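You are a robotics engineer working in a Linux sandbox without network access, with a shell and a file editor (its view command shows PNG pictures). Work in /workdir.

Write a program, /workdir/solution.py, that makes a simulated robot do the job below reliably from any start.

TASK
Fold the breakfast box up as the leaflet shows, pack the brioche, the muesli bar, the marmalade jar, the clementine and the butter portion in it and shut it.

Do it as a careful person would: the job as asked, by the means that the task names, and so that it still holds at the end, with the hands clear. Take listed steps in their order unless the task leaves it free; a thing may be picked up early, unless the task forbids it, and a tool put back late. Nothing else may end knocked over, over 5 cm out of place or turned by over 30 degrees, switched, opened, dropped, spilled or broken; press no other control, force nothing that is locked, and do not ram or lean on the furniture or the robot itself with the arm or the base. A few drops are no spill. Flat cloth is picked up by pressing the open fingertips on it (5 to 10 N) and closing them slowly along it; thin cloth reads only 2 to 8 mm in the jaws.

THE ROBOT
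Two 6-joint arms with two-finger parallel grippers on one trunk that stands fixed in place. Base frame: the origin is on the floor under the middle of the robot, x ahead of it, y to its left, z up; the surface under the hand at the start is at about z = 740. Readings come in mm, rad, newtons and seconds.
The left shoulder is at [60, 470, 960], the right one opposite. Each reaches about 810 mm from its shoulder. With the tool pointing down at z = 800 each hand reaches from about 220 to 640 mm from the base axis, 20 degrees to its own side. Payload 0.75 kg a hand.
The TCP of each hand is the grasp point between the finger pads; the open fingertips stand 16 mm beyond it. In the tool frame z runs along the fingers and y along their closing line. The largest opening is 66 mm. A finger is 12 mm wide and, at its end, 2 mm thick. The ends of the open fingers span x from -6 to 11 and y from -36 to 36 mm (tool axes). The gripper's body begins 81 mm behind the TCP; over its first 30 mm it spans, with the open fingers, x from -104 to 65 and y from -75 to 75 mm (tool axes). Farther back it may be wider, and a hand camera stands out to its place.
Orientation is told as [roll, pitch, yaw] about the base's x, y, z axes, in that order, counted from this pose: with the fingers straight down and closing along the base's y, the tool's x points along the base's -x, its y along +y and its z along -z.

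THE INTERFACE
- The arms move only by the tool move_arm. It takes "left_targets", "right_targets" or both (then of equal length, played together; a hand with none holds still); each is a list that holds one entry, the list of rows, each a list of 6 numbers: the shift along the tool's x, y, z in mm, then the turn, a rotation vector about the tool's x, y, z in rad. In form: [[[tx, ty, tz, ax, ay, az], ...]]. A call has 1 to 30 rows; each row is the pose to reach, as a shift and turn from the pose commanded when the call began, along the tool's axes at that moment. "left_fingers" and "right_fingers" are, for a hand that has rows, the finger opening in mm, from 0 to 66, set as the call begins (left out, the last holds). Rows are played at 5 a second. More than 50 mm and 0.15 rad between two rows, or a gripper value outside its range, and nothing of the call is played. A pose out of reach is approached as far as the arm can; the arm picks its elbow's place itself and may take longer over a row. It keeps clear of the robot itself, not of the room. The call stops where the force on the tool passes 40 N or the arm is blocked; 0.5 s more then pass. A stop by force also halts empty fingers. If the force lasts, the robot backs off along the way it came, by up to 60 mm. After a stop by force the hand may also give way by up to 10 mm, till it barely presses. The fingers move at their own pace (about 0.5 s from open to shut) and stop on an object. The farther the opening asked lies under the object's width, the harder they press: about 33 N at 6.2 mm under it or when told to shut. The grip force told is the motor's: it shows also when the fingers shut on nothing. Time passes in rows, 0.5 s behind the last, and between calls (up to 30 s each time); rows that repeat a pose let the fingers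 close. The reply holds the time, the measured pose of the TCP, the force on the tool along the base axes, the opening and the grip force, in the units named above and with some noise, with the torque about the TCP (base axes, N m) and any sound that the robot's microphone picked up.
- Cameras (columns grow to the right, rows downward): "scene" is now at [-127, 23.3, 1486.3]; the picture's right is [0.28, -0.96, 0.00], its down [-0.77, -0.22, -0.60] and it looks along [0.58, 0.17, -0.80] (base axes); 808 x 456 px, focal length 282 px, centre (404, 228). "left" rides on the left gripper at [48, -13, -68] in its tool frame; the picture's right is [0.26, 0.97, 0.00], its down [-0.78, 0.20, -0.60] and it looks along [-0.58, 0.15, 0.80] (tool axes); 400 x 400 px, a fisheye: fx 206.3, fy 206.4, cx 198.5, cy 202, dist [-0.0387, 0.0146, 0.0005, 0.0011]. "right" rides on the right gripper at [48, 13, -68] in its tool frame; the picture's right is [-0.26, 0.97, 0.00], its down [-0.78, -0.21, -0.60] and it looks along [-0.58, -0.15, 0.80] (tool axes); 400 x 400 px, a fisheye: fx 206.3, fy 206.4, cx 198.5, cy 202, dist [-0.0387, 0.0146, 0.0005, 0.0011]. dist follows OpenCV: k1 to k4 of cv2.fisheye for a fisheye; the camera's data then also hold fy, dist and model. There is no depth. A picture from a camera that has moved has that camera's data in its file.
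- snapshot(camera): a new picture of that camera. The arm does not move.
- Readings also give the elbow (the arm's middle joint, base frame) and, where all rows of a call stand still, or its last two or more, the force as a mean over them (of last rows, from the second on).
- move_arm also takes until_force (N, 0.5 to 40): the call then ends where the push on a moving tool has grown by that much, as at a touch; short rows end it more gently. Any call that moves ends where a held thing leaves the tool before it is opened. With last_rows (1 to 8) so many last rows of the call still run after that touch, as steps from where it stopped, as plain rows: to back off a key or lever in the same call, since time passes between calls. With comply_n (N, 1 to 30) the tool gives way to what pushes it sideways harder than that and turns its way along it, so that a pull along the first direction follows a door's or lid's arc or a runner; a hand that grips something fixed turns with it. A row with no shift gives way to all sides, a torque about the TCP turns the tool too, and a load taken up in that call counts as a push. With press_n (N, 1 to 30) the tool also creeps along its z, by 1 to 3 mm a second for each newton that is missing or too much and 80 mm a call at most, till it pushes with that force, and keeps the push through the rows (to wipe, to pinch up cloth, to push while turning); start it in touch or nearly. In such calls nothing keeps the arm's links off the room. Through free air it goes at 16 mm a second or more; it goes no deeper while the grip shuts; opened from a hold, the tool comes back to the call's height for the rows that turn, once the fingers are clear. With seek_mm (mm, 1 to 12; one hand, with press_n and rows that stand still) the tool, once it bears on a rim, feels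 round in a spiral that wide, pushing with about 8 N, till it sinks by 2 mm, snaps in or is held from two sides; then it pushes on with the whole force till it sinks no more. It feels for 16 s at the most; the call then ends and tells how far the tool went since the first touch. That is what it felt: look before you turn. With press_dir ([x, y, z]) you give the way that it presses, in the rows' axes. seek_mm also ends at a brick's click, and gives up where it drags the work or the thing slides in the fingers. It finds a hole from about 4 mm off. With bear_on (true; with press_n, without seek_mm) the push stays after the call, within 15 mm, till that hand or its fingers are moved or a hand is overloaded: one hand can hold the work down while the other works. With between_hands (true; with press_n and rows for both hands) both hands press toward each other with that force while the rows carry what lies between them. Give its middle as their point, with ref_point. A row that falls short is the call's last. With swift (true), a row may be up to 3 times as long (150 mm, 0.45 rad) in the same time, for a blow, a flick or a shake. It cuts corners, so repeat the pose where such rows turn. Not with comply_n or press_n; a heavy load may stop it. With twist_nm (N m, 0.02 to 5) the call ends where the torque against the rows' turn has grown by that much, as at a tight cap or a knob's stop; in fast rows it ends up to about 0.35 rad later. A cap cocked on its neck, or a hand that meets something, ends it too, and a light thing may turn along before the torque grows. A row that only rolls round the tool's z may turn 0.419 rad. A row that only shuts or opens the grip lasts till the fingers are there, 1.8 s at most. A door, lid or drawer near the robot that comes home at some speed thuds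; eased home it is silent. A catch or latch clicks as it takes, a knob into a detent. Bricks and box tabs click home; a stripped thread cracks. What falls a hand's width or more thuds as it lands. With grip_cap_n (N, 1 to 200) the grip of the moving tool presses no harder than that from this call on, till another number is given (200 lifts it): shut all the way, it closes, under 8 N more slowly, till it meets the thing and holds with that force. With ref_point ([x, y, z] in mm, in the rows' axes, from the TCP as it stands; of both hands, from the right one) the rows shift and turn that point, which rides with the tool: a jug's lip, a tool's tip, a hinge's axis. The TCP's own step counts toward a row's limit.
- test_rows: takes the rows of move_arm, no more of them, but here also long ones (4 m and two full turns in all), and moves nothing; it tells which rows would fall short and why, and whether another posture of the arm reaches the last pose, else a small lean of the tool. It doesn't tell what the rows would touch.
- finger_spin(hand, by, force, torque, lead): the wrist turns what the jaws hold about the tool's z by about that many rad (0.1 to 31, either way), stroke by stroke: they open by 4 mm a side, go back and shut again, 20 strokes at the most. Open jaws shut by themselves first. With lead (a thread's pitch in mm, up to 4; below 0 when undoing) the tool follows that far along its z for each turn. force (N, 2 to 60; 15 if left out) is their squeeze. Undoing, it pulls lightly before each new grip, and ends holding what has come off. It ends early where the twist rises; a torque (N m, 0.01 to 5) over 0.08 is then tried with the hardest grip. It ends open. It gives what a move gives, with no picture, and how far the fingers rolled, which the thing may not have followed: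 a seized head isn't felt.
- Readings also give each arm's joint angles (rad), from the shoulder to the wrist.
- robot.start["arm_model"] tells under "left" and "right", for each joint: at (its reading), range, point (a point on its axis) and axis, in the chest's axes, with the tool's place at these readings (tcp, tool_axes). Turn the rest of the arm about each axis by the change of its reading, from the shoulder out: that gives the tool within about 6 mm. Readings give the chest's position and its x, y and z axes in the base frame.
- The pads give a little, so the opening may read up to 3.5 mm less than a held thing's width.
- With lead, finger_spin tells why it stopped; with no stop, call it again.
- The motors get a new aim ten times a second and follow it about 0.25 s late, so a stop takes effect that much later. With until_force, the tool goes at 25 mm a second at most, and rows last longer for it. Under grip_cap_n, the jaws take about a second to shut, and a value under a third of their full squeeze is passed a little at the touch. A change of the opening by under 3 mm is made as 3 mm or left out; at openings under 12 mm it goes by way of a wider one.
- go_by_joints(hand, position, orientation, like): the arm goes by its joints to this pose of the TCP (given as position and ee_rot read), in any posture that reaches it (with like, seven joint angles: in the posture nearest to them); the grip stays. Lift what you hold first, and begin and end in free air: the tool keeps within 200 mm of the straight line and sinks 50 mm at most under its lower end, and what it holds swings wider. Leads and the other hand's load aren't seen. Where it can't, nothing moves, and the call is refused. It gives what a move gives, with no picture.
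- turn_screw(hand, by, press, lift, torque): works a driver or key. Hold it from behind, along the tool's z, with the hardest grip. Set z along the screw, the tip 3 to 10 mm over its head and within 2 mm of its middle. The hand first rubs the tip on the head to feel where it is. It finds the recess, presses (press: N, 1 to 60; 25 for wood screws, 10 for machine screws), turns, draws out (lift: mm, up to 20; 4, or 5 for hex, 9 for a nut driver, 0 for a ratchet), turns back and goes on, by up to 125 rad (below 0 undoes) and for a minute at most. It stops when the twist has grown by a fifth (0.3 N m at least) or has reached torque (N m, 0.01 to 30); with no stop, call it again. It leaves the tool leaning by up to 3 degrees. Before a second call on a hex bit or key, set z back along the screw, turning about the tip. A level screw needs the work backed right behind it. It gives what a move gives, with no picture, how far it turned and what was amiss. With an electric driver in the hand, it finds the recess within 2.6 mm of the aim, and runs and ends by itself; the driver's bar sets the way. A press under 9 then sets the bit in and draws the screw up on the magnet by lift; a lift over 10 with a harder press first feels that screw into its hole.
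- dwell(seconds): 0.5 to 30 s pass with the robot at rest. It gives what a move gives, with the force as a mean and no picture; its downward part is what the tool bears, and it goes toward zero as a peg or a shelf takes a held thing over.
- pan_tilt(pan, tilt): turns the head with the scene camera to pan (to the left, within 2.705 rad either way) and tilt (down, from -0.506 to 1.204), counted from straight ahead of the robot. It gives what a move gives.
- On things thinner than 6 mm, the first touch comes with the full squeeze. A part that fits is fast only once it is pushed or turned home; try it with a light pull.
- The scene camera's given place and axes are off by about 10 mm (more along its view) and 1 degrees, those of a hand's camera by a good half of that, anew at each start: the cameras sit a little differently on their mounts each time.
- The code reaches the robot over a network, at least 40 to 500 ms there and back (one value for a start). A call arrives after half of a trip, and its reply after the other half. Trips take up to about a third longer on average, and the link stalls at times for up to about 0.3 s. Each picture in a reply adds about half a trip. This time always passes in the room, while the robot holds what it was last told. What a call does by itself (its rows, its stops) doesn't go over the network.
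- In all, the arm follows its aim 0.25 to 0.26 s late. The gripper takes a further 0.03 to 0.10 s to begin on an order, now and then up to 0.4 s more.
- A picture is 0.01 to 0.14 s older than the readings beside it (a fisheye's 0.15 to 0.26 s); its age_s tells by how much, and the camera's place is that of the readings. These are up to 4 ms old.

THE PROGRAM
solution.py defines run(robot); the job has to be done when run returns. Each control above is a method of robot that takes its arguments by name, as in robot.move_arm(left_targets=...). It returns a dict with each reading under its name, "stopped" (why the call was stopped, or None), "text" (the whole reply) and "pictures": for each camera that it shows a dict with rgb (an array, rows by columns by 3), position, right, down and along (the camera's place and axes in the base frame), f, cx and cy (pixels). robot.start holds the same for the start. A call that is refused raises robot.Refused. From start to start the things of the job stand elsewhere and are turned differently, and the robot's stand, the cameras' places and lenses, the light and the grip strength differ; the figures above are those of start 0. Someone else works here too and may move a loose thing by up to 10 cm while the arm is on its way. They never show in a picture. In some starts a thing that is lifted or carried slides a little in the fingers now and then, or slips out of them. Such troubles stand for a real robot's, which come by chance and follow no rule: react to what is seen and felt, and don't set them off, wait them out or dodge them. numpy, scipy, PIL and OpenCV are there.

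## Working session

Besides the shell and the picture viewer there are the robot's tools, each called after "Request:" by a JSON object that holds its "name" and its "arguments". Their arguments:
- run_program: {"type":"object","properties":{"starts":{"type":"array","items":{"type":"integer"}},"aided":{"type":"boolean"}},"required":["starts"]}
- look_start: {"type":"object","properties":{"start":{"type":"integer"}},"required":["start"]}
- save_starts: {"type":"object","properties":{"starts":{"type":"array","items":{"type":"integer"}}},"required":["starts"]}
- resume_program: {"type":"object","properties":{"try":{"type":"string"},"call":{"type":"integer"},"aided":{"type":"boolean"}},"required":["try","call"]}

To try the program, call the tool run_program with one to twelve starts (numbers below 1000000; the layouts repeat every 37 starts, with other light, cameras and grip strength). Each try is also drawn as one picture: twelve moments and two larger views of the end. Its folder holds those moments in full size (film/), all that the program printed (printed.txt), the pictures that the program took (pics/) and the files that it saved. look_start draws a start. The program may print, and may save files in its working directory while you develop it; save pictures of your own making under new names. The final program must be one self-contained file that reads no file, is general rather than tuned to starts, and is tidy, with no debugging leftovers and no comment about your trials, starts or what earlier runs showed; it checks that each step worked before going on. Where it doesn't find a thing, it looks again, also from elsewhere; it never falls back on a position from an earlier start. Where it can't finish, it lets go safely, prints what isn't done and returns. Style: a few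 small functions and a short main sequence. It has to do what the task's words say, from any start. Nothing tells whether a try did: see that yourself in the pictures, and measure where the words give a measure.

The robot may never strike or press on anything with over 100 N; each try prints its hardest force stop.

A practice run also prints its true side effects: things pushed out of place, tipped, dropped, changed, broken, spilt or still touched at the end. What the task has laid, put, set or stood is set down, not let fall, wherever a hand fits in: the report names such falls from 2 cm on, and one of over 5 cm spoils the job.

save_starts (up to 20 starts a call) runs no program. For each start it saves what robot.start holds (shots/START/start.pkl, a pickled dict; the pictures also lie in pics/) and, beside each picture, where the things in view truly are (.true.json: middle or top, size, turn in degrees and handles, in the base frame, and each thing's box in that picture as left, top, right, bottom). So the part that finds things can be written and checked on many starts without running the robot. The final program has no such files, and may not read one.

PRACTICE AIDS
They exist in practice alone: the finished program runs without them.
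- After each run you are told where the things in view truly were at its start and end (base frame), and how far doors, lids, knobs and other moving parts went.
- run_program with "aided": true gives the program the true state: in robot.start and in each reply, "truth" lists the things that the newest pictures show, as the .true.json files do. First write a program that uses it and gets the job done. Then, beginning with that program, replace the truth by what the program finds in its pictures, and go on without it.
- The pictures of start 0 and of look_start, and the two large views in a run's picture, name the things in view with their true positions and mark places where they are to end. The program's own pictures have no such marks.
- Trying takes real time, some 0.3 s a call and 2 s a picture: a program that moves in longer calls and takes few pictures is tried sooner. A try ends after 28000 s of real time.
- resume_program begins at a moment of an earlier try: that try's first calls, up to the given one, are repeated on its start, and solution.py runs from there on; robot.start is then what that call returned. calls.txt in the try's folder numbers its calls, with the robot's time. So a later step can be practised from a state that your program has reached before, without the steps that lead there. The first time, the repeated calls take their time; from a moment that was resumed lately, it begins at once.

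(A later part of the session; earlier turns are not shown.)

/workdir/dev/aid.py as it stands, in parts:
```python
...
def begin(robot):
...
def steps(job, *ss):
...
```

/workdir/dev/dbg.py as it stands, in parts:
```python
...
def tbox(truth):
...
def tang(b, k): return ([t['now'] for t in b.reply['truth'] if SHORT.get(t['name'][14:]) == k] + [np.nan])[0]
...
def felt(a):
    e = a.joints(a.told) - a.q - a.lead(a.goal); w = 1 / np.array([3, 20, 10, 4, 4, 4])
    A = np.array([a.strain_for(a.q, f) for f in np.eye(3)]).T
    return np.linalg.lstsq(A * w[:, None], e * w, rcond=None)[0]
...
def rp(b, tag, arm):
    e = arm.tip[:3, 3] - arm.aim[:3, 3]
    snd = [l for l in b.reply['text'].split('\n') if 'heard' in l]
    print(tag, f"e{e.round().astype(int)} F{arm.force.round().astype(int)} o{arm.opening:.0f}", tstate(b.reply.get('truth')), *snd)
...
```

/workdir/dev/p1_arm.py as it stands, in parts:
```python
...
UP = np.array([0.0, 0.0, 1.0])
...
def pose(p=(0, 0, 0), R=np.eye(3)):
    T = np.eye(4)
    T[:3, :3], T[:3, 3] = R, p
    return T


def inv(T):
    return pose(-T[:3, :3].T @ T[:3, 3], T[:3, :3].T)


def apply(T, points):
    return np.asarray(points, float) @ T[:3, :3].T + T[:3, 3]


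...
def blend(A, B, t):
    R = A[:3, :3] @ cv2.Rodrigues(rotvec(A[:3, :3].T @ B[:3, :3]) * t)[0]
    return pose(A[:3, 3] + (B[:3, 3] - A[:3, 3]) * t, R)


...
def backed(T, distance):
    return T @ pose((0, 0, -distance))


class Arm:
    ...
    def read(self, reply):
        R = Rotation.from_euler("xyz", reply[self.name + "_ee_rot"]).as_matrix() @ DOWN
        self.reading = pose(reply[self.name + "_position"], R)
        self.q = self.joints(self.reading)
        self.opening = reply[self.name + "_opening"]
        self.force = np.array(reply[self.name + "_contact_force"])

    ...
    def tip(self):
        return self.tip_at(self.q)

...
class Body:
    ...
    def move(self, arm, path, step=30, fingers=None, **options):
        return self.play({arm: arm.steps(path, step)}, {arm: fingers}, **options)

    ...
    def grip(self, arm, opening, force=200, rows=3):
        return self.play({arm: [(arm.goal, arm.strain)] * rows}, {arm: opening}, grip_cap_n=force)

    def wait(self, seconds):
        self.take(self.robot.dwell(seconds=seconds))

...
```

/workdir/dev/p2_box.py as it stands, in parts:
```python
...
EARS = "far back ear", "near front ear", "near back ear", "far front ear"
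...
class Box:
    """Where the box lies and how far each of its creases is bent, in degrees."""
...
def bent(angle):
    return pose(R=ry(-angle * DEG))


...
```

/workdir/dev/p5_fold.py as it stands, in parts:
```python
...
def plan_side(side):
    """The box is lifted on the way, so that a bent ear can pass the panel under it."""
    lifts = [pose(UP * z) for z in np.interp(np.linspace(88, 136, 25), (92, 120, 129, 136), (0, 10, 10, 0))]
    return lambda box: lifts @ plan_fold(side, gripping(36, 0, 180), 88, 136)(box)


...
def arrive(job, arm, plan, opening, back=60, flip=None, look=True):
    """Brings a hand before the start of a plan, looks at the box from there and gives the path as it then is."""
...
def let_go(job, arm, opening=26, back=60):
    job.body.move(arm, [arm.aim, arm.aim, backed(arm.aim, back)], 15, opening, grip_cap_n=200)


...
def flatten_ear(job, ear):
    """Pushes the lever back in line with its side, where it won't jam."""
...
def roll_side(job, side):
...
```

```bash
cd /workdir && for d in runs/08[5-9]_* runs/09* runs/10[0-4]*; do if grep -q '^low' $d/log.txt 2>/dev/null; then echo "# $d"; grep -A1 '^low' $d/log.txt | grep -v '^--' | sed -E 's/  look [0-9]+ /   -> /; s/ERR.*//' | paste - - | cut -c1-170; fi; done
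```

```text
# runs/094_start7
low e[5 0 1] F[ 7 -2 21] o16 box[388, -292, 741] -12 t0 far=141 farBE=-8 farFE=-8 nearFE=-8 	    141.1
low e[ 3  0 -1] F[ 6 -2 26] o17 box[388, -292, 741] -12 t0 far=146 farBE=-21 farFE=-21 	    146.2
low e[ 1  0 -3] F[ 8 -2 20] o17 box[388, -294, 741] -12 t0 far=150 farBE=-35 farFE=-35 	    150.3
low e[-3  0 -9] F[11 -2 25] o16 box[385, -297, 741] -12 t0 far=160 farBE=-76 farFE=-76 	    160.2
low e[-2  1 -3] F[-12  -7  28] o18 box[392, -299, 741] -12 t0 near=144 nearFE=-15 nearBE=-14 	    144.3
low e[0 0 0] F[3 3 7] o20 box[395, -294, 741] -11 t0 near=142 nearBE=-12 	    142.1
low e[0 0 0] F[1 2 1] o29 box[395, -293, 741] -12 t0 near=135 nearBE=-9 	    135.3
low e[0 0 0] F[-1  0  3] o29 box[391, -289, 741] -11 t0 near=137 	    137.4
# runs/095_start12
low e[5 1 2] F[ 7  4 19] o16 box[279, -147, 741] 9 t0 far=142 farBE=-10 farFE=-9 	   -> box[268, -148, 742] 9 t0 far=87 farBE=-4 farFE=-11 
low e[0 0 0] F[-6 -5 20] o16 box[454, -168, 741] 2 t0 near=144 nearFE=-14 nearBE=-15 	   -> box[459, -169, 742] 2 t0 near=87 nearFE=-11 nearBE=-4 
# runs/095_start26
low e[0 0 0] F[5 4 5] o15 box[493, -186, 742] -11 t0 near=133 nearBE=0 	   -> box[511, -193, 742] -13 t0 near=70 nearBE=9 
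low e[ 5 -1 -1] F[ 5 -1 18] o18 box[354, -202, 741] -3 t0 far=142 farBE=-11 farFE=-11 	   -> box[342, -200, 742] -2 t0 far=86 farBE=-3  
# runs/095_start3
low e[0 0 0] F[-4  1  8] o17 box[367, -341, 743] -32 t1 far=101 back=-4 	   -> box[352, -335, 742] -32 t0 far=50 farBE=24 back=-0  
low e[ 2 -4 -2] F[ 5 -4 19] o16 box[347, -333, 741] -33 t0 far=140 farBE=-6 farFE=-7 	   -> box[338, -326, 742] -32 t0 far=80 farBE=-3  
low e[ 0 -2 -3] F[-9 -5 29] o19 box[451, -323, 741] 19 t0 near=144 nearFE=-14 nearBE=-14 	   -> box[459, -320, 741] 18 t0 near=88 nearFE=-17 nearBE=-12 
# runs/095_start36
low e[18 -9 26] F[-1 -8 34] o17 box[346, -313, 741] -28 t0 far=88 	   -> box[329, -301, 742] -28 t0 far=55  
low e[ -5  -1 -10] F[3 0 6] o13 box[312, -291, 741] -29 t0 far=55 	   -> box[311, -290, 742] -29 t0 far=44 
low e[ 1 -3 -2] F[ 2 -3 23] o17 box[309, -289, 741] -30 t0 far=144 farBE=-14 farFE=-13 	   -> box[302, -283, 742] -30 t0 far=87 farBE=-4 farFE=-12  
# runs/096_start36
low e[ 5 -4 -2] F[ 9 -2 16] o16 box[399, -336, 741] -29 t0 far=141 farFE=-8 farBE=-9 	   -> box[390, -332, 742] -28 t0 far=86 farBE=-3 
low e[ 1  2 -6] F[-7 -2 20] o18 box[496, -332, 741] -13 t0 near=140 nearBE=-6 nearFE=-6 	   -> box[500, -334, 741] -13 t0 near=79 nearBE=-3 
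low e[ 2  4 -4] F[-14  -2  21] o17 box[510, -331, 741] -13 t0 near=143 nearBE=-14 nearFE=-14 	   -> box[515, -333, 742] -13 t0 near=84 nearBE=-3 nearFE=-10 
# runs/096_start7
low e[ 1  2 -8] F[-14  -9  18] o13 box[473, -198, 741] 14 t0 near=128 nearBE=1 	   -> box[471, -199, 742] 15 t0 near=67 nearBE=9 
low e[ 2  2 -8] F[-15  -8  18] o13 box[498, -193, 741] 12 t0 near=129 nearBE=0 	   -> box[493, -193, 742] 14 t0 near=71 nearBE=9 
low e[0 0 0] F[-11  -8   6] o15 box[501, -191, 742] 13 t0 near=128 nearBE=1 	   -> box[511, -188, 742] 11 t0 near=74 nearBE=9 
# runs/104_start0
low e[ 1 -3 -3] F[-2 -6 19] o16 box[353, -171, 741] -30 t0 far=138 farFE=-3 farBE=-3 	   -> box[344, -165, 742] -29 t0 far=77 farFE=-0 
low e[ 6 -4 -1] F[ 2 -3 19] o16 box[343, -164, 741] -30 t0 far=140 farFE=-7 farBE=-7 	   -> box[333, -158, 742] -29 t0 far=82 farBE=-3 
low e[ 3  3 -4] F[-8 -5 20] o17 box[459, -192, 741] -1 t0 near=141 nearBE=-8 nearFE=-8 	   -> box[464, -193, 742] -2 t0 near=81 nearBE=-3 nearFE=-5 
# runs/104_start1
low e[ 3  2 -7] F[-4 -1 18] o17 box[454, -253, 741] -3 t0 near=138 nearBE=-4 nearFE=-3 	   -> box[464, -259, 742] -5 t0 near=65 nearBE=-1 nearFE=7 
low e[ 2  4 -7] F[-3 -2 19] o17 box[481, -257, 741] -6 t0 near=140 nearBE=-6 nearFE=-6 	   -> box[485, -257, 742] -5 t0 near=77 nearBE=0 nearFE=-3 
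low e[ 2  4 -4] F[-12  -6  20] o17 box[496, -255, 741] -6 t0 near=142 nearBE=-11 nearFE=-13 	   -> box[502, -256, 742] -6 t0 near=81 nearBE=-9 nearFE=-4 
# runs/104_start2
low e[8 2 2] F[ 5  2 16] o16 box[335, -158, 741] 0 t0 far=140 farFE=-7 farBE=-7 	   -> box[323, -159, 742] 2 t0 far=85 farBE=-3 
low e[ 1  2 -1] F[-16 -12  28] o18 box[419, -163, 741] 13 t0 near=143 nearBE=-13 nearFE=-12 	   -> box[426, -162, 742] 13 t0 near=87 nearBE=-7 nearFE=-14 
# runs/104_start4
low e[ 2  1 -4] F[-14  -7  23] o18 box[478, -254, 741] 19 t0 near=143 nearBE=-12 nearFE=-13 	   -> box[485, -253, 742] 19 t0 near=83 nearFE=-4 
low e[5 1 0] F[ 4  1 16] o16 box[399, -156, 741] -1 t0 far=139 farFE=-5 farBE=-4 	   -> box[389, -157, 742] 0 t0 far=83 farFE=-2 farBE=-2 
# runs/104_start5
low e[-3 -2 -8] F[ 1 -3 12] o13 box[330, -301, 741] -31 t0 far=125 farBE=1 	   -> box[335, -299, 742] -32 t0 far=64 farBE=8 
low e[ 0 -4 -7] F[ 1 -2 17] o16 box[322, -293, 741] -31 t0 far=136 farFE=-3 farBE=-3 	   -> box[318, -287, 742] -31 t0 far=74 farFE=-1 farBE=5 
low e[ 0 -4 -7] F[ 3 -2 15] o15 box[304, -282, 741] -30 t0 far=137 farFE=-3 farBE=-2 	   -> box[302, -278, 742] -31 t0 far=74 farFE=-1 farBE=5 
# runs/104_start6
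low e[ 6 -3 -1] F[ 0 -6 22] o18 box[318, -250, 741] -37 t0 far=141 farFE=-8 farBE=-8 	   -> box[307, -244, 742] -35 t0 far=86 farFE=-9 farBE=-3 
low e[-1  1 -3] F[-12  -4  24] o20 box[420, -333, 741] -2 t0 near=142 nearBE=-10 nearFE=-10 	   -> box[429, -334, 742] -3 t0 near=86 nearBE=-12 nearFE=-5 
```

```bash
cd /workdir && cat > dev/e56.py <<'EOF'
def sp(job, tag, side):
    b = job.body; arm = b.right; tr = b.reply['truth']
    t = [t for t in tr if t['name'] == 'breakfast box'][0]
    C = inv(Box(job.gauge @ tbox(tr)).crease(side))
    print(tag, 'tip', apply(C, arm.tip[:3, 3]).round(), 'o%.1f' % arm.opening, 'F', (C[:3, :3] @ felt(arm)).round(), 'box', -apply(C, job.box.crease(side)[:3, 3])[:2].round(), 'z%.0f t%s' % (t['centre'][2], t['tilt']),
          *['%s%.0f' % (k, tang(b, k)) for k in (side, side + 'FE', side + 'BE', 'front', 'back')])
def prep(job):
    side = max(('near', 'far'), key=lambda s: job.box.angles[s] * (job.box.angles[s] < 45)); job.side = side
    ear = max((e for e in EARS if side in e), key=job.box.angles.get)
    flatten_ear(job, ear); roll_side(job, side)
def trial(job):
    side = max(('near', 'far'), key=lambda s: job.box.angles[s] * (job.box.angles[s] < 70))
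    body, arm = job.body, job.body.right
    path = arrive(job, arm, plan_side(side), 52)
    crease = job.box.crease(side)
    start = pose(apply(crease @ bent(job.box.angles[side]), (36, 0, 0)), path[0, :3, :3])
    body.move(arm, [backed(start, 40), start], 12); sp(job, 'start', side)
    body.move(arm, [blend(start, path[0], t) for t in np.linspace(0, 1, 7)], 12, 0, grip_cap_n=10)
    body.grip(arm, 0, rows=1); sp(job, 'shut', side)
    for i in range(0, 25, 5):
        body.move(arm, list(path[i:i + 5]), 10); sp(job, 'r%d' % (88 + 2 * (i + 4)), side)
    low = pose(apply(crease @ bent(149), (40, 0, 5)), path[-1, :3, :3])
    P = [(blend(path[-1], low, t), -11 * t * UP) for t in np.linspace(0, 1, 15)]
    for i in range(0, 15, 3):
        body.move(arm, P[i:i + 3], fingers=14); sp(job, 'l%d' % i, side)
    body.wait(5); sp(job, 'waited', side)
    body.move(arm, [path[12], path[0], backed(path[0], 60)], 10, 26); sp(job, 'left', side)
def run(robot):
    steps(begin(robot), prep, trial)
EOF
./res 104_start1:'flatten near' 104_start5:'flatten far' dev/e56.py
```

```text
resume 104_start1 call 90
resume 104_start5 call 85
```

Request:
{"name": "resume_program", "arguments": {"try": "104_start1", "call": 90, "aided": true}}

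```text
start 1: the program ran to its end; ended at 318 s after 52 calls; force stops 0; side effects: none; picture: runs/105_start1/film.png
truly, at the start (base frame, mm): breakfast box middle [452.0, -145.0, 741.0], turned 169.0 degrees; brioche middle [305.0, 127.0, 757.0], turned -62.0 degrees; breakfast box inside top [451.0, -147.0, 743.0], turned 169.0 degrees; muesli bar middle [440.0, 258.0, 749.0], turned -86.0 degrees; marmalade jar middle [509.0, 284.0, 760.0], turned 15.0 degrees; clementine middle [574.0, 181.0, 759.0], turned 60.0 degrees; butter portion middle [498.0, 153.0, 748.0], turned 16.0 degrees; breakfast box right side middle [323.0, -120.0, 741.0], turned to 0.0 degrees (shut 90.0, open 0.0); breakfast box right front ear middle [347.0, 0.0, 741.0], turned to -0.0 degrees (shut 90.0, open 0.0); breakfast box front wall middle [476.0, -22.0, 741.0], turned to -0.0 degrees (shut 90.0, open 0.0); breakfast box wall top middle [482.0, 10.0, 741.0], turned to -0.0 degrees (shut 90.0, open 0.0); breakfast box right back ear middle [300.0, -240.0, 741.0], turned to 0.0 degrees (shut 90.0, open 0.0); breakfast box inner wall middle [488.0, 41.0, 741.0], turned to -0.0 degrees (shut 90.0, open 0.0); breakfast box back wall middle [427.0, -269.0, 741.0], turned to -0.0 degrees (shut 90.0, open 0.0); breakfast box left side middle [580.0, -171.0, 741.0], turned to 0.0 degrees (shut 90.0, open 0.0); breakfast box left front ear middle [603.0, -50.0, 741.0], turned to -0.0 degrees (shut 90.0, open 0.0)
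truly, at the end (base frame, mm): breakfast box middle [456.0, -252.0, 742.0], turned 177.0 degrees; brioche middle [305.0, 127.0, 757.0], turned -62.0 degrees; breakfast box inside top [456.0, -254.0, 743.0], turned 177.0 degrees; muesli bar middle [440.0, 258.0, 749.0], turned -86.0 degrees; marmalade jar middle [509.0, 284.0, 760.0], turned 15.0 degrees; clementine middle [574.0, 181.0, 759.0], turned 60.0 degrees; butter portion middle [498.0, 153.0, 748.0], turned 16.0 degrees; breakfast box right side middle [350.0, -248.0, 770.0], turned to 79.2 degrees (shut 90.0, open 0.0); breakfast box right back ear middle [342.0, -370.0, 770.0], turned to -3.9 degrees (shut 90.0, open 0.0); breakfast box right front ear middle [354.0, -125.0, 770.0], turned to -3.2 degrees (shut 90.0, open 0.0); breakfast box back wall middle [451.0, -378.0, 741.0], turned to -0.0 degrees (shut 90.0, open 0.0); breakfast box front wall middle [462.0, -127.0, 741.0], turned to -0.0 degrees (shut 90.0, open 0.0); breakfast box wall top middle [464.0, -94.0, 742.0], turned to 1.2 degrees (shut 90.0, open 0.0); breakfast box inner wall middle [465.0, -63.0, 743.0], turned to 1.2 degrees (shut 90.0, open 0.0); breakfast box right lid wing middle [325.0, -497.0, 742.0], turned to 0.0 degrees (shut 90.0, open 0.0); breakfast box left side middle [587.0, -258.0, 742.0], turned to 0.9 degrees (shut 90.0, open 0.0)
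truly, parts that move: breakfast box right side turns from 90 (shut) to 0 (open) degrees: 0 at the start, -0.1 to 144.6 on the way, 79.2 at the end; breakfast box right front ear turns from 90 (shut) to 0 (open) degrees: -0 at the start, -21 to 62.1 on the way, -3.2 at the end; breakfast box front wall turns from 90 (shut) to 0 (open) degrees: -0 at the start, -3.7 to -0 on the way, -0 at the end; breakfast box wall top turns from 90 (shut) to 0 (open) degrees: -0 at the start, -0 to 1.6 on the way, 1.2 at the end; breakfast box right back ear turns from 90 (shut) to 0 (open) degrees: 0 at the start, -18.9 to 0.4 on the way, -3.9 at the end; breakfast box inner wall turns from 90 (shut) to 0 (open) degrees: -0 at the start, -0 to 1.4 on the way, 1.2 at the end; breakfast box back wall turns from 90 (shut) to 0 (open) degrees: -0 at the start, -0 to 0.4 on the way, -0 at the end; breakfast box left side turns from 90 (shut) to 0 (open) degrees: 0 at the start, 0 to 0.9 on the way, 0.9 at the end
```

Request:
{"name": "resume_program", "arguments": {"try": "104_start5", "call": 85, "aided": true}}

```text
start 5: the program ran to its end; ended at 258 s after 50 calls; force stops 0; side effects: none; picture: runs/106_start5/film.png
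truly, at the start (base frame, mm): breakfast box middle [334.0, -258.0, 741.0], turned -179.0 degrees; brioche middle [384.0, 14.0, 757.0], turned -96.0 degrees; breakfast box inside top [334.0, -259.0, 743.0], turned -179.0 degrees; muesli bar middle [463.0, 160.0, 749.0], turned 40.0 degrees; marmalade jar middle [603.0, -69.0, 760.0], turned -152.0 degrees; clementine middle [302.0, 114.0, 759.0], turned -75.0 degrees; butter portion middle [510.0, -24.0, 748.0], turned -29.0 degrees; breakfast box front wall middle [332.0, -132.0, 741.0], turned to -0.0 degrees (shut 90.0, open 0.0); breakfast box left side middle [465.0, -255.0, 741.0], turned to 0.0 degrees (shut 90.0, open 0.0); breakfast box wall top middle [331.0, -100.0, 741.0], turned to -0.0 degrees (shut 90.0, open 0.0); breakfast box right side middle [203.0, -260.0, 741.0], turned to -0.0 degrees (shut 90.0, open 0.0); breakfast box inner wall middle [331.0, -68.0, 741.0], turned to -0.0 degrees (shut 90.0, open 0.0); breakfast box back wall middle [336.0, -383.0, 741.0], turned to -0.0 degrees (shut 90.0, open 0.0); breakfast box left front ear middle [462.0, -133.0, 741.0], turned to -0.0 degrees (shut 90.0, open 0.0); breakfast box right front ear middle [201.0, -137.0, 741.0], turned to -0.0 degrees (shut 90.0, open 0.0); breakfast box left back ear middle [467.0, -378.0, 741.0], turned to 0.0 degrees (shut 90.0, open 0.0)
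truly, at the end (base frame, mm): breakfast box middle [340.0, -298.0, 742.0], turned 146.0 degrees; brioche middle [384.0, 14.0, 757.0], turned -96.0 degrees; breakfast box inside top [339.0, -300.0, 743.0], turned 146.0 degrees; muesli bar middle [463.0, 160.0, 749.0], turned 40.0 degrees; marmalade jar middle [603.0, -69.0, 760.0], turned -152.0 degrees; clementine middle [302.0, 114.0, 759.0], turned -75.0 degrees; butter portion middle [510.0, -24.0, 748.0], turned -29.0 degrees; breakfast box left side middle [433.0, -362.0, 768.0], turned to 66.4 degrees (shut 90.0, open 0.0); breakfast box left front ear middle [502.0, -261.0, 768.0], turned to -0.6 degrees (shut 90.0, open 0.0); breakfast box left back ear middle [361.0, -461.0, 770.0], turned to 8.4 degrees (shut 90.0, open 0.0); breakfast box front wall middle [411.0, -194.0, 742.0], turned to 0.0 degrees (shut 90.0, open 0.0); breakfast box back wall middle [269.0, -402.0, 741.0], turned to -0.0 degrees (shut 90.0, open 0.0); breakfast box wall top middle [429.0, -168.0, 742.0], turned to 0.0 degrees (shut 90.0, open 0.0); breakfast box inner wall middle [447.0, -141.0, 742.0], turned to 0.0 degrees (shut 90.0, open 0.0); leaflet middle [720.0, -346.0, 873.0], turned -93.0 degrees; breakfast box left lid wing middle [298.0, -572.0, 742.0], turned to 0.0 degrees (shut 90.0, open 0.0)
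truly, parts that move: breakfast box front wall turns from 90 (shut) to 0 (open) degrees: -0 at the start, -0 to 0.4 on the way, 0 at the end; breakfast box left side turns from 90 (shut) to 0 (open) degrees: 0 at the start, -0.5 to 134.5 on the way, 66.4 at the end; breakfast box wall top turns from 90 (shut) to 0 (open) degrees: -0 at the start, -0 to -0 on the way, 0 at the end; breakfast box right side turns from 90 (shut) to 0 (open) degrees: -0 at the start, -0 to 1.6 on the way, 1.2 at the end; breakfast box inner wall turns from 90 (shut) to 0 (open) degrees: -0 at the start, -0 to -0 on the way, 0 at the end; breakfast box back wall turns from 90 (shut) to 0 (open) degrees: -0 at the start, -3.4 to -0 on the way, -0 at the end; breakfast box left front ear turns from 90 (shut) to 0 (open) degrees: -0 at the start, -0.6 to 0.3 on the way, -0.6 at the end; breakfast box right front ear turns from 90 (shut) to 0 (open) degrees: -0 at the start, -0 to 0.8 on the way, 0.8 at the end
```

```bash
cd /workdir && ./last 2 150 | grep -vE '^(  look|rolled|poke)'
```

```text
07:09:45
runs/105_start1
== prep 90 t=192
== trial 122 t=270
start tip [24.  3. 25.] o51.6 F [1. 0. 5.] box [ 1. -2.] z742 t0 near49 nearFE10 nearBE0 front0 back-0
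shut tip [ 3.  5. 35.] o2.2 F [0. 0. 0.] box [-3. -5.] z742 t0 near86 nearFE10 nearBE0 front-0 back-0
r96 tip [-2.  4. 37.] o2.2 F [1. 1. 3.] box [-3. -5.] z742 t0 near93 nearFE10 nearBE0 front0 back-0
r106 tip [-8.  4. 39.] o2.2 F [ 1.  1. -1.] box [-3. -4.] z744 t1 near102 nearFE10 nearBE0 front-1 back0
r116 tip [-14.   5.  41.] o2.2 F [ 1.  1. -3.] box [-3. -6.] z747 t2 near112 nearFE10 nearBE0 front-2 back0
r126 tip [-19.   4.  39.] o2.2 F [ 1.  1. -1.] box [-4. -4.] z747 t2 near121 nearFE8 nearBE0 front-4 back0
r136 tip [-24.   5.  26.] o2.0 F [ 0.  1. -0.] box [-4. -6.] z742 t0 near134 nearFE1 nearBE-1 front-1 back0
l0 tip [-17.   4.  23.] o14.6 F [ 2.  2. -3.] box [-11.  -7.] z742 t0 near124 nearFE2 nearBE-1 front-0 back0
l3 tip [-20.   4.  18.] o14.8 F [-0.  1. -2.] box [-11.  -6.] z741 t0 near129 nearFE0 nearBE-1 front-0 back0
l6 tip [-22.   4.  14.] o15.2 F [-0.  1. -2.] box [-11.  -6.] z741 t0 near135 nearFE-0 nearBE-1 front0 back0
l9 tip [-24.   4.  12.] o16.4 F [-0.  1. -4.] box [-12.  -7.] z741 t0 near138 nearFE-2 nearBE-3 front0 back0
l12 tip [-25.   4.  11.] o17.2 F [-1.  1. -5.] box [-12.  -7.] z741 t0 near141 nearFE-9 nearBE-9 front0 back0
waited tip [-26.   4.  10.] o16.6 F [ 0.  2. -6.] box [-12.  -7.] z741 t0 near145 nearFE-21 nearBE-19 front0 back0
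left tip [22.  6. 95.] o26.8 F [1. 1. 3.] box [-20.  -6.] z742 t0 near79 nearFE-3 nearBE-4 front-0 back-0
== end 142 t=318
runs/106_start5
== prep 85 t=154
== trial 116 t=221
start tip [22.  1. 26.] o51.6 F [-1. -1.  3.] box [ 1. -0.] z742 t0 far51 farFE0 farBE8 front0 back-0
shut tip [ 2.  0. 34.] o2.3 F [-0. -1.  4.] box [-2.  0.] z741 t0 far85 farFE0 farBE8 front0 back0
r96 tip [-3.  1. 36.] o2.0 F [0. 0. 3.] box [-0. -0.] z742 t0 far93 farFE0 farBE8 front0 back-0
r106 tip [-10.   1.  38.] o2.0 F [-0.  0. -0.] box [ 0. -1.] z744 t1 far103 farFE0 farBE8 front0 back-1
r116 tip [-15.   1.  40.] o2.0 F [-2. -2. -8.] box [ 1. -2.] z746 t2 far112 farFE0 farBE8 front0 back-2
r126 tip [-21.   1.  38.] o2.0 F [-4. -5. -3.] box [ 1. -3.] z747 t2 far122 farFE0 farBE7 front0 back-3
r136 tip [-25.   1.  25.] o2.0 F [-3. -3.  0.] box [ 1. -3.] z742 t0 far134 farFE-0 farBE1 front0 back-1
l0 tip [-20.  -1.  20.] o14.5 F [-4. -4. -1.] box [-5. -2.] z742 t0 far127 farFE-1 farBE1 front0 back-0
l3 tip [-15.  -2.  15.] o14.5 F [-3. -1. -0.] box [-15.  -2.] z742 t0 far126 farFE-1 farBE1 front0 back-0
l6 tip [-15.  -2.  12.] o14.5 F [-2. -1. -2.] box [-18.  -1.] z742 t0 far127 farFE-1 farBE1 front0 back-0
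l9 tip [-13.  -2.   9.] o14.2 F [-6. -4. -1.] box [-22.  -1.] z741 t0 far128 farFE-1 farBE1 front0 back-0
l12 tip [-13.  -2.   8.] o13.9 F [-8. -5. -1.] box [-22.  -1.] z741 t0 far128 farFE-1 farBE0 front0 back-0
waited tip [-14.  -2.   8.] o13.9 F [-7. -4. -2.] box [-22.  -1.] z741 t0 far128 farFE-1 farBE0 front0 back0
left tip [28. -3. 93.] o25.8 F [-0. -1.  2.] box [-24.   3.] z742 t0 far66 farFE-1 farBE8 front0 back-0
== end 135 t=258
```

```bash
cd /workdir && python - <<'EOF'
s = open('dev/e56.py').read()
a = s.index("    for i in range(0, 25, 5):"); b = s.index("def run(robot)")
s = s[:a] + '''    body.move(arm, list(path), 10); sp(job, 'r136', side)
    hand = inv(crease @ bent(136)) @ path[-1]
    for a in (139, 142, 145):
        body.move(arm, [(crease @ bent(b) @ hand, -(b - 135) * UP) for b in (a - 2, a - 1, a)], 10); sp(job, 'r%d' % a, side); rp(body, '   ', arm)
    body.wait(5); sp(job, 'waited', side)
    body.move(arm, [crease @ bent(a) @ hand for a in range(140, 87, -4)], 10); sp(job, 'back', side)
    let_go(job, arm); sp(job, 'left', side)
''' + s[b:]
open('dev/e56.py', 'w').write(s)
EOF
./res 104_start1:'flatten near' 104_start5:'flatten far' dev/e56.py
```

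```text
resume 104_start1 call 90
resume 104_start5 call 85
```

Request:
{"name": "resume_program", "arguments": {"try": "104_start1", "call": 90, "aided": true}}

```text
start 1: the program ran to its end; ended at 310 s after 47 calls; force stops 0; side effects: none; picture: runs/107_start1/film.png
truly, at the start (base frame, mm): breakfast box middle [452.0, -145.0, 741.0], turned 169.0 degrees; brioche middle [305.0, 127.0, 757.0], turned -62.0 degrees; breakfast box inside top [451.0, -147.0, 743.0], turned 169.0 degrees; muesli bar middle [440.0, 258.0, 749.0], turned -86.0 degrees; marmalade jar middle [509.0, 284.0, 760.0], turned 15.0 degrees; clementine middle [574.0, 181.0, 759.0], turned 60.0 degrees; butter portion middle [498.0, 153.0, 748.0], turned 16.0 degrees; breakfast box right side middle [323.0, -120.0, 741.0], turned to 0.0 degrees (shut 90.0, open 0.0); breakfast box right front ear middle [347.0, 0.0, 741.0], turned to -0.0 degrees (shut 90.0, open 0.0); breakfast box front wall middle [476.0, -22.0, 741.0], turned to -0.0 degrees (shut 90.0, open 0.0); breakfast box wall top middle [482.0, 10.0, 741.0], turned to -0.0 degrees (shut 90.0, open 0.0); breakfast box right back ear middle [300.0, -240.0, 741.0], turned to 0.0 degrees (shut 90.0, open 0.0); breakfast box inner wall middle [488.0, 41.0, 741.0], turned to -0.0 degrees (shut 90.0, open 0.0); breakfast box back wall middle [427.0, -269.0, 741.0], turned to -0.0 degrees (shut 90.0, open 0.0); breakfast box left side middle [580.0, -171.0, 741.0], turned to 0.0 degrees (shut 90.0, open 0.0); breakfast box left front ear middle [603.0, -50.0, 741.0], turned to -0.0 degrees (shut 90.0, open 0.0)
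truly, at the end (base frame, mm): breakfast box middle [436.0, -251.0, 742.0], turned 179.0 degrees; brioche middle [305.0, 127.0, 757.0], turned -62.0 degrees; breakfast box inside top [436.0, -253.0, 743.0], turned 179.0 degrees; muesli bar middle [440.0, 258.0, 749.0], turned -86.0 degrees; marmalade jar middle [509.0, 284.0, 760.0], turned 15.0 degrees; clementine middle [574.0, 181.0, 759.0], turned 60.0 degrees; butter portion middle [498.0, 153.0, 748.0], turned 16.0 degrees; breakfast box right side middle [333.0, -249.0, 771.0], turned to 87.1 degrees (shut 90.0, open 0.0); breakfast box right back ear middle [324.0, -371.0, 770.0], turned to -12.0 degrees (shut 90.0, open 0.0); breakfast box right front ear middle [334.0, -126.0, 770.0], turned to -3.5 degrees (shut 90.0, open 0.0); breakfast box back wall middle [433.0, -377.0, 742.0], turned to -0.2 degrees (shut 90.0, open 0.0); breakfast box front wall middle [438.0, -125.0, 742.0], turned to 0.4 degrees (shut 90.0, open 0.0); breakfast box wall top middle [439.0, -93.0, 742.0], turned to 1.3 degrees (shut 90.0, open 0.0); breakfast box inner wall middle [440.0, -61.0, 744.0], turned to 1.3 degrees (shut 90.0, open 0.0); breakfast box left side middle [566.0, -254.0, 742.0], turned to 1.0 degrees (shut 90.0, open 0.0); breakfast box right lid wing middle [310.0, -498.0, 742.0], turned to 0.0 degrees (shut 90.0, open 0.0)
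truly, parts that move: breakfast box right side turns from 90 (shut) to 0 (open) degrees: 0 at the start, 0 to 147.7 on the way, 87.1 at the end; breakfast box right front ear turns from 90 (shut) to 0 (open) degrees: -0 at the start, -27.9 to 25.4 on the way, -3.5 at the end; breakfast box front wall turns from 90 (shut) to 0 (open) degrees: -0 at the start, -1.3 to 0.4 on the way, 0.4 at the end; breakfast box wall top turns from 90 (shut) to 0 (open) degrees: -0 at the start, -0 to 1.3 on the way, 1.3 at the end; breakfast box right back ear turns from 90 (shut) to 0 (open) degrees: 0 at the start, -27.8 to 0.4 on the way, -12 at the end; breakfast box inner wall turns from 90 (shut) to 0 (open) degrees: -0 at the start, -0 to 1.4 on the way, 1.3 at the end; breakfast box back wall turns from 90 (shut) to 0 (open) degrees: -0 at the start, -0.5 to 0.3 on the way, -0.2 at the end; breakfast box left side turns from 90 (shut) to 0 (open) degrees: 0 at the start, 0 to 1 on the way, 1 at the end
```

Request:
{"name": "resume_program", "arguments": {"try": "104_start5", "call": 85, "aided": true}}

```text
start 5: the program ran to its end; ended at 256 s after 45 calls; force stops 0; side effects: none; picture: runs/108_start5/film.png
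truly, at the start (base frame, mm): breakfast box middle [334.0, -258.0, 741.0], turned -179.0 degrees; brioche middle [384.0, 14.0, 757.0], turned -96.0 degrees; breakfast box inside top [334.0, -259.0, 743.0], turned -179.0 degrees; muesli bar middle [463.0, 160.0, 749.0], turned 40.0 degrees; marmalade jar middle [603.0, -69.0, 760.0], turned -152.0 degrees; clementine middle [302.0, 114.0, 759.0], turned -75.0 degrees; butter portion middle [510.0, -24.0, 748.0], turned -29.0 degrees; breakfast box front wall middle [332.0, -132.0, 741.0], turned to -0.0 degrees (shut 90.0, open 0.0); breakfast box left side middle [465.0, -255.0, 741.0], turned to 0.0 degrees (shut 90.0, open 0.0); breakfast box wall top middle [331.0, -100.0, 741.0], turned to -0.0 degrees (shut 90.0, open 0.0); breakfast box right side middle [203.0, -260.0, 741.0], turned to -0.0 degrees (shut 90.0, open 0.0); breakfast box inner wall middle [331.0, -68.0, 741.0], turned to -0.0 degrees (shut 90.0, open 0.0); breakfast box back wall middle [336.0, -383.0, 741.0], turned to -0.0 degrees (shut 90.0, open 0.0); breakfast box left front ear middle [462.0, -133.0, 741.0], turned to -0.0 degrees (shut 90.0, open 0.0); breakfast box right front ear middle [201.0, -137.0, 741.0], turned to -0.0 degrees (shut 90.0, open 0.0); breakfast box left back ear middle [467.0, -378.0, 741.0], turned to 0.0 degrees (shut 90.0, open 0.0)
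truly, at the end (base frame, mm): breakfast box middle [359.0, -314.0, 742.0], turned 145.0 degrees; brioche middle [384.0, 14.0, 757.0], turned -96.0 degrees; breakfast box inside top [358.0, -315.0, 743.0], turned 145.0 degrees; muesli bar middle [463.0, 160.0, 749.0], turned 40.0 degrees; marmalade jar middle [603.0, -69.0, 760.0], turned -152.0 degrees; clementine middle [302.0, 114.0, 759.0], turned -75.0 degrees; butter portion middle [510.0, -24.0, 748.0], turned -29.0 degrees; breakfast box left side middle [443.0, -374.0, 771.0], turned to 86.3 degrees (shut 90.0, open 0.0); breakfast box left front ear middle [518.0, -277.0, 770.0], turned to -10.1 degrees (shut 90.0, open 0.0); breakfast box left back ear middle [373.0, -474.0, 770.0], turned to -3.0 degrees (shut 90.0, open 0.0); breakfast box front wall middle [432.0, -211.0, 742.0], turned to 0.6 degrees (shut 90.0, open 0.0); breakfast box back wall middle [286.0, -416.0, 741.0], turned to -0.0 degrees (shut 90.0, open 0.0); breakfast box wall top middle [451.0, -185.0, 742.0], turned to -0.0 degrees (shut 90.0, open 0.0); breakfast box inner wall middle [469.0, -159.0, 742.0], turned to 0.0 degrees (shut 90.0, open 0.0); breakfast box right side middle [253.0, -238.0, 742.0], turned to 1.2 degrees (shut 90.0, open 0.0); leaflet middle [720.0, -346.0, 873.0], turned -93.0 degrees
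truly, parts that move: breakfast box front wall turns from 90 (shut) to 0 (open) degrees: -0 at the start, -0 to 0.6 on the way, 0.6 at the end; breakfast box left side turns from 90 (shut) to 0 (open) degrees: 0 at the start, 0 to 146.8 on the way, 86.3 at the end; breakfast box wall top turns from 90 (shut) to 0 (open) degrees: -0 at the start, -0 to -0 on the way, -0 at the end; breakfast box right side turns from 90 (shut) to 0 (open) degrees: -0 at the start, -0 to 1.3 on the way, 1.2 at the end; breakfast box inner wall turns from 90 (shut) to 0 (open) degrees: -0 at the start, -0 to -0 on the way, 0 at the end; breakfast box back wall turns from 90 (shut) to 0 (open) degrees: -0 at the start, -0.6 to -0 on the way, -0 at the end; breakfast box left front ear turns from 90 (shut) to 0 (open) degrees: -0 at the start, -24.9 to 0.3 on the way, -10.1 at the end; breakfast box right front ear turns from 90 (shut) to 0 (open) degrees: -0 at the start, -0 to 0.8 on the way, 0.8 at the end
```

```bash
cd /workdir && ./last 2 150 | grep -vE '^(  look|rolled|poke)'
```

```text
07:14:10
runs/107_start1
== prep 90 t=192
== trial 122 t=266
start tip [24.  3. 25.] o52.2 F [1. 0. 4.] box [ 2. -2.] z742 t0 near48 nearFE10 nearBE0 front0 back-0
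shut tip [ 3.  5. 36.] o2.2 F [ 0.  0. -0.] box [-3. -6.] z742 t0 near86 nearFE10 nearBE0 front-0 back0
r136 tip [-24.   5.  26.] o2.2 F [0. 0. 0.] box [-4. -6.] z742 t0 near134 nearFE2 nearBE-1 front-1 back0
r139 tip [-25.   5.  24.] o2.0 F [ 2.  1. -5.] box [-4. -6.] z741 t0 near138 nearFE-2 nearBE-3 front-0 back0
    e[2 2 0] F[-8 -4 11] o2 box[439, -250, 741] -1 t0 near=138 nearBE=-3 nearFE=-2 
r142 tip [-27.   5.  22.] o2.0 F [ 1.  1. -7.] box [-4. -6.] z741 t0 near141 nearFE-8 nearBE-8 front-0 back0
    e[3 2 0] F[-10  -5  18] o2 box[439, -250, 741] -1 t0 near=141 nearBE=-8 nearFE=-8 
r145 tip [-29.   5.  20.] o2.0 F [ 2.  1. -8.] box [-4. -6.] z741 t0 near145 nearFE-17 nearBE-16 front-0 back0
    e[ 3  2 -1] F[-10  -8  24] o2 box[439, -250, 741] -1 t0 near=145 nearBE=-16 nearFE=-17 
waited tip [-30.   5.  19.] o2.4 F [ 2.  1. -9.] box [-4. -6.] z741 t0 near148 nearFE-28 nearBE-28 front-0 back0
back tip [ 1.  5. 36.] o2.0 F [-0. -0. -2.] box [-1. -5.] z742 t0 near88 nearFE-4 nearBE-12 front0 back-0
left tip [ 3.  5. 96.] o26.0 F [1. 1. 4.] box [-1. -5.] z742 t0 near87 nearFE-4 nearBE-12 front0 back-0
== end 137 t=310
runs/108_start5
== prep 85 t=154
== trial 116 t=222
start tip [21.  2. 27.] o52.5 F [-0. -0. -0.] box [ 1. -1.] z742 t0 far52 farFE0 farBE8 front0 back0
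shut tip [ 2.  1. 34.] o2.0 F [-0. -1.  5.] box [-2. -0.] z741 t0 far85 farFE0 farBE8 front0 back-0
r136 tip [-25.   1.  25.] o2.0 F [-1. -1.  0.] box [-0. -3.] z742 t0 far134 farFE-1 farBE1 front1 back-1
r139 tip [-26.   1.  23.] o2.0 F [-2. -2. -3.] box [-0. -3.] z741 t0 far138 farFE-3 farBE-2 front0 back0
    e[ 1 -1 -1] F[-2  0 15] o2 box[358, -312, 741] -37 t0 far=138 farFE=-3 farBE=-2 
r142 tip [-27.   1.  21.] o2.0 F [-2. -2. -5.] box [-0. -3.] z741 t0 far141 farFE-8 farBE-8 front0 back0
    e[ 0 -1 -1] F[-4 -2 22] o2 box[358, -312, 741] -37 t0 far=141 farFE=-8 farBE=-8 
r145 tip [-28.   1.  20.] o2.0 F [-3. -1. -4.] box [-0. -3.] z741 t0 far144 farFE-15 farBE-16 front0 back0
    e[ 0 -1 -1] F[-8 -6 29] o2 box[358, -312, 741] -37 t0 far=144 farFE=-15 farBE=-16 
waited tip [-29.   1.  18.] o2.3 F [-4. -2. -5.] box [-0. -2.] z741 t0 far147 farFE-25 farBE-26 front0 back0
back tip [-0.  2. 34.] o2.0 F [-1. -1.  4.] box [ 2. -1.] z742 t0 far88 farFE-10 farBE-3 front1 back-0
left tip [ 1.  2. 93.] o25.8 F [-0. -1.  4.] box [ 2. -1.] z742 t0 far86 farFE-10 farBE-3 front1 back-0
== end 130 t=256
```

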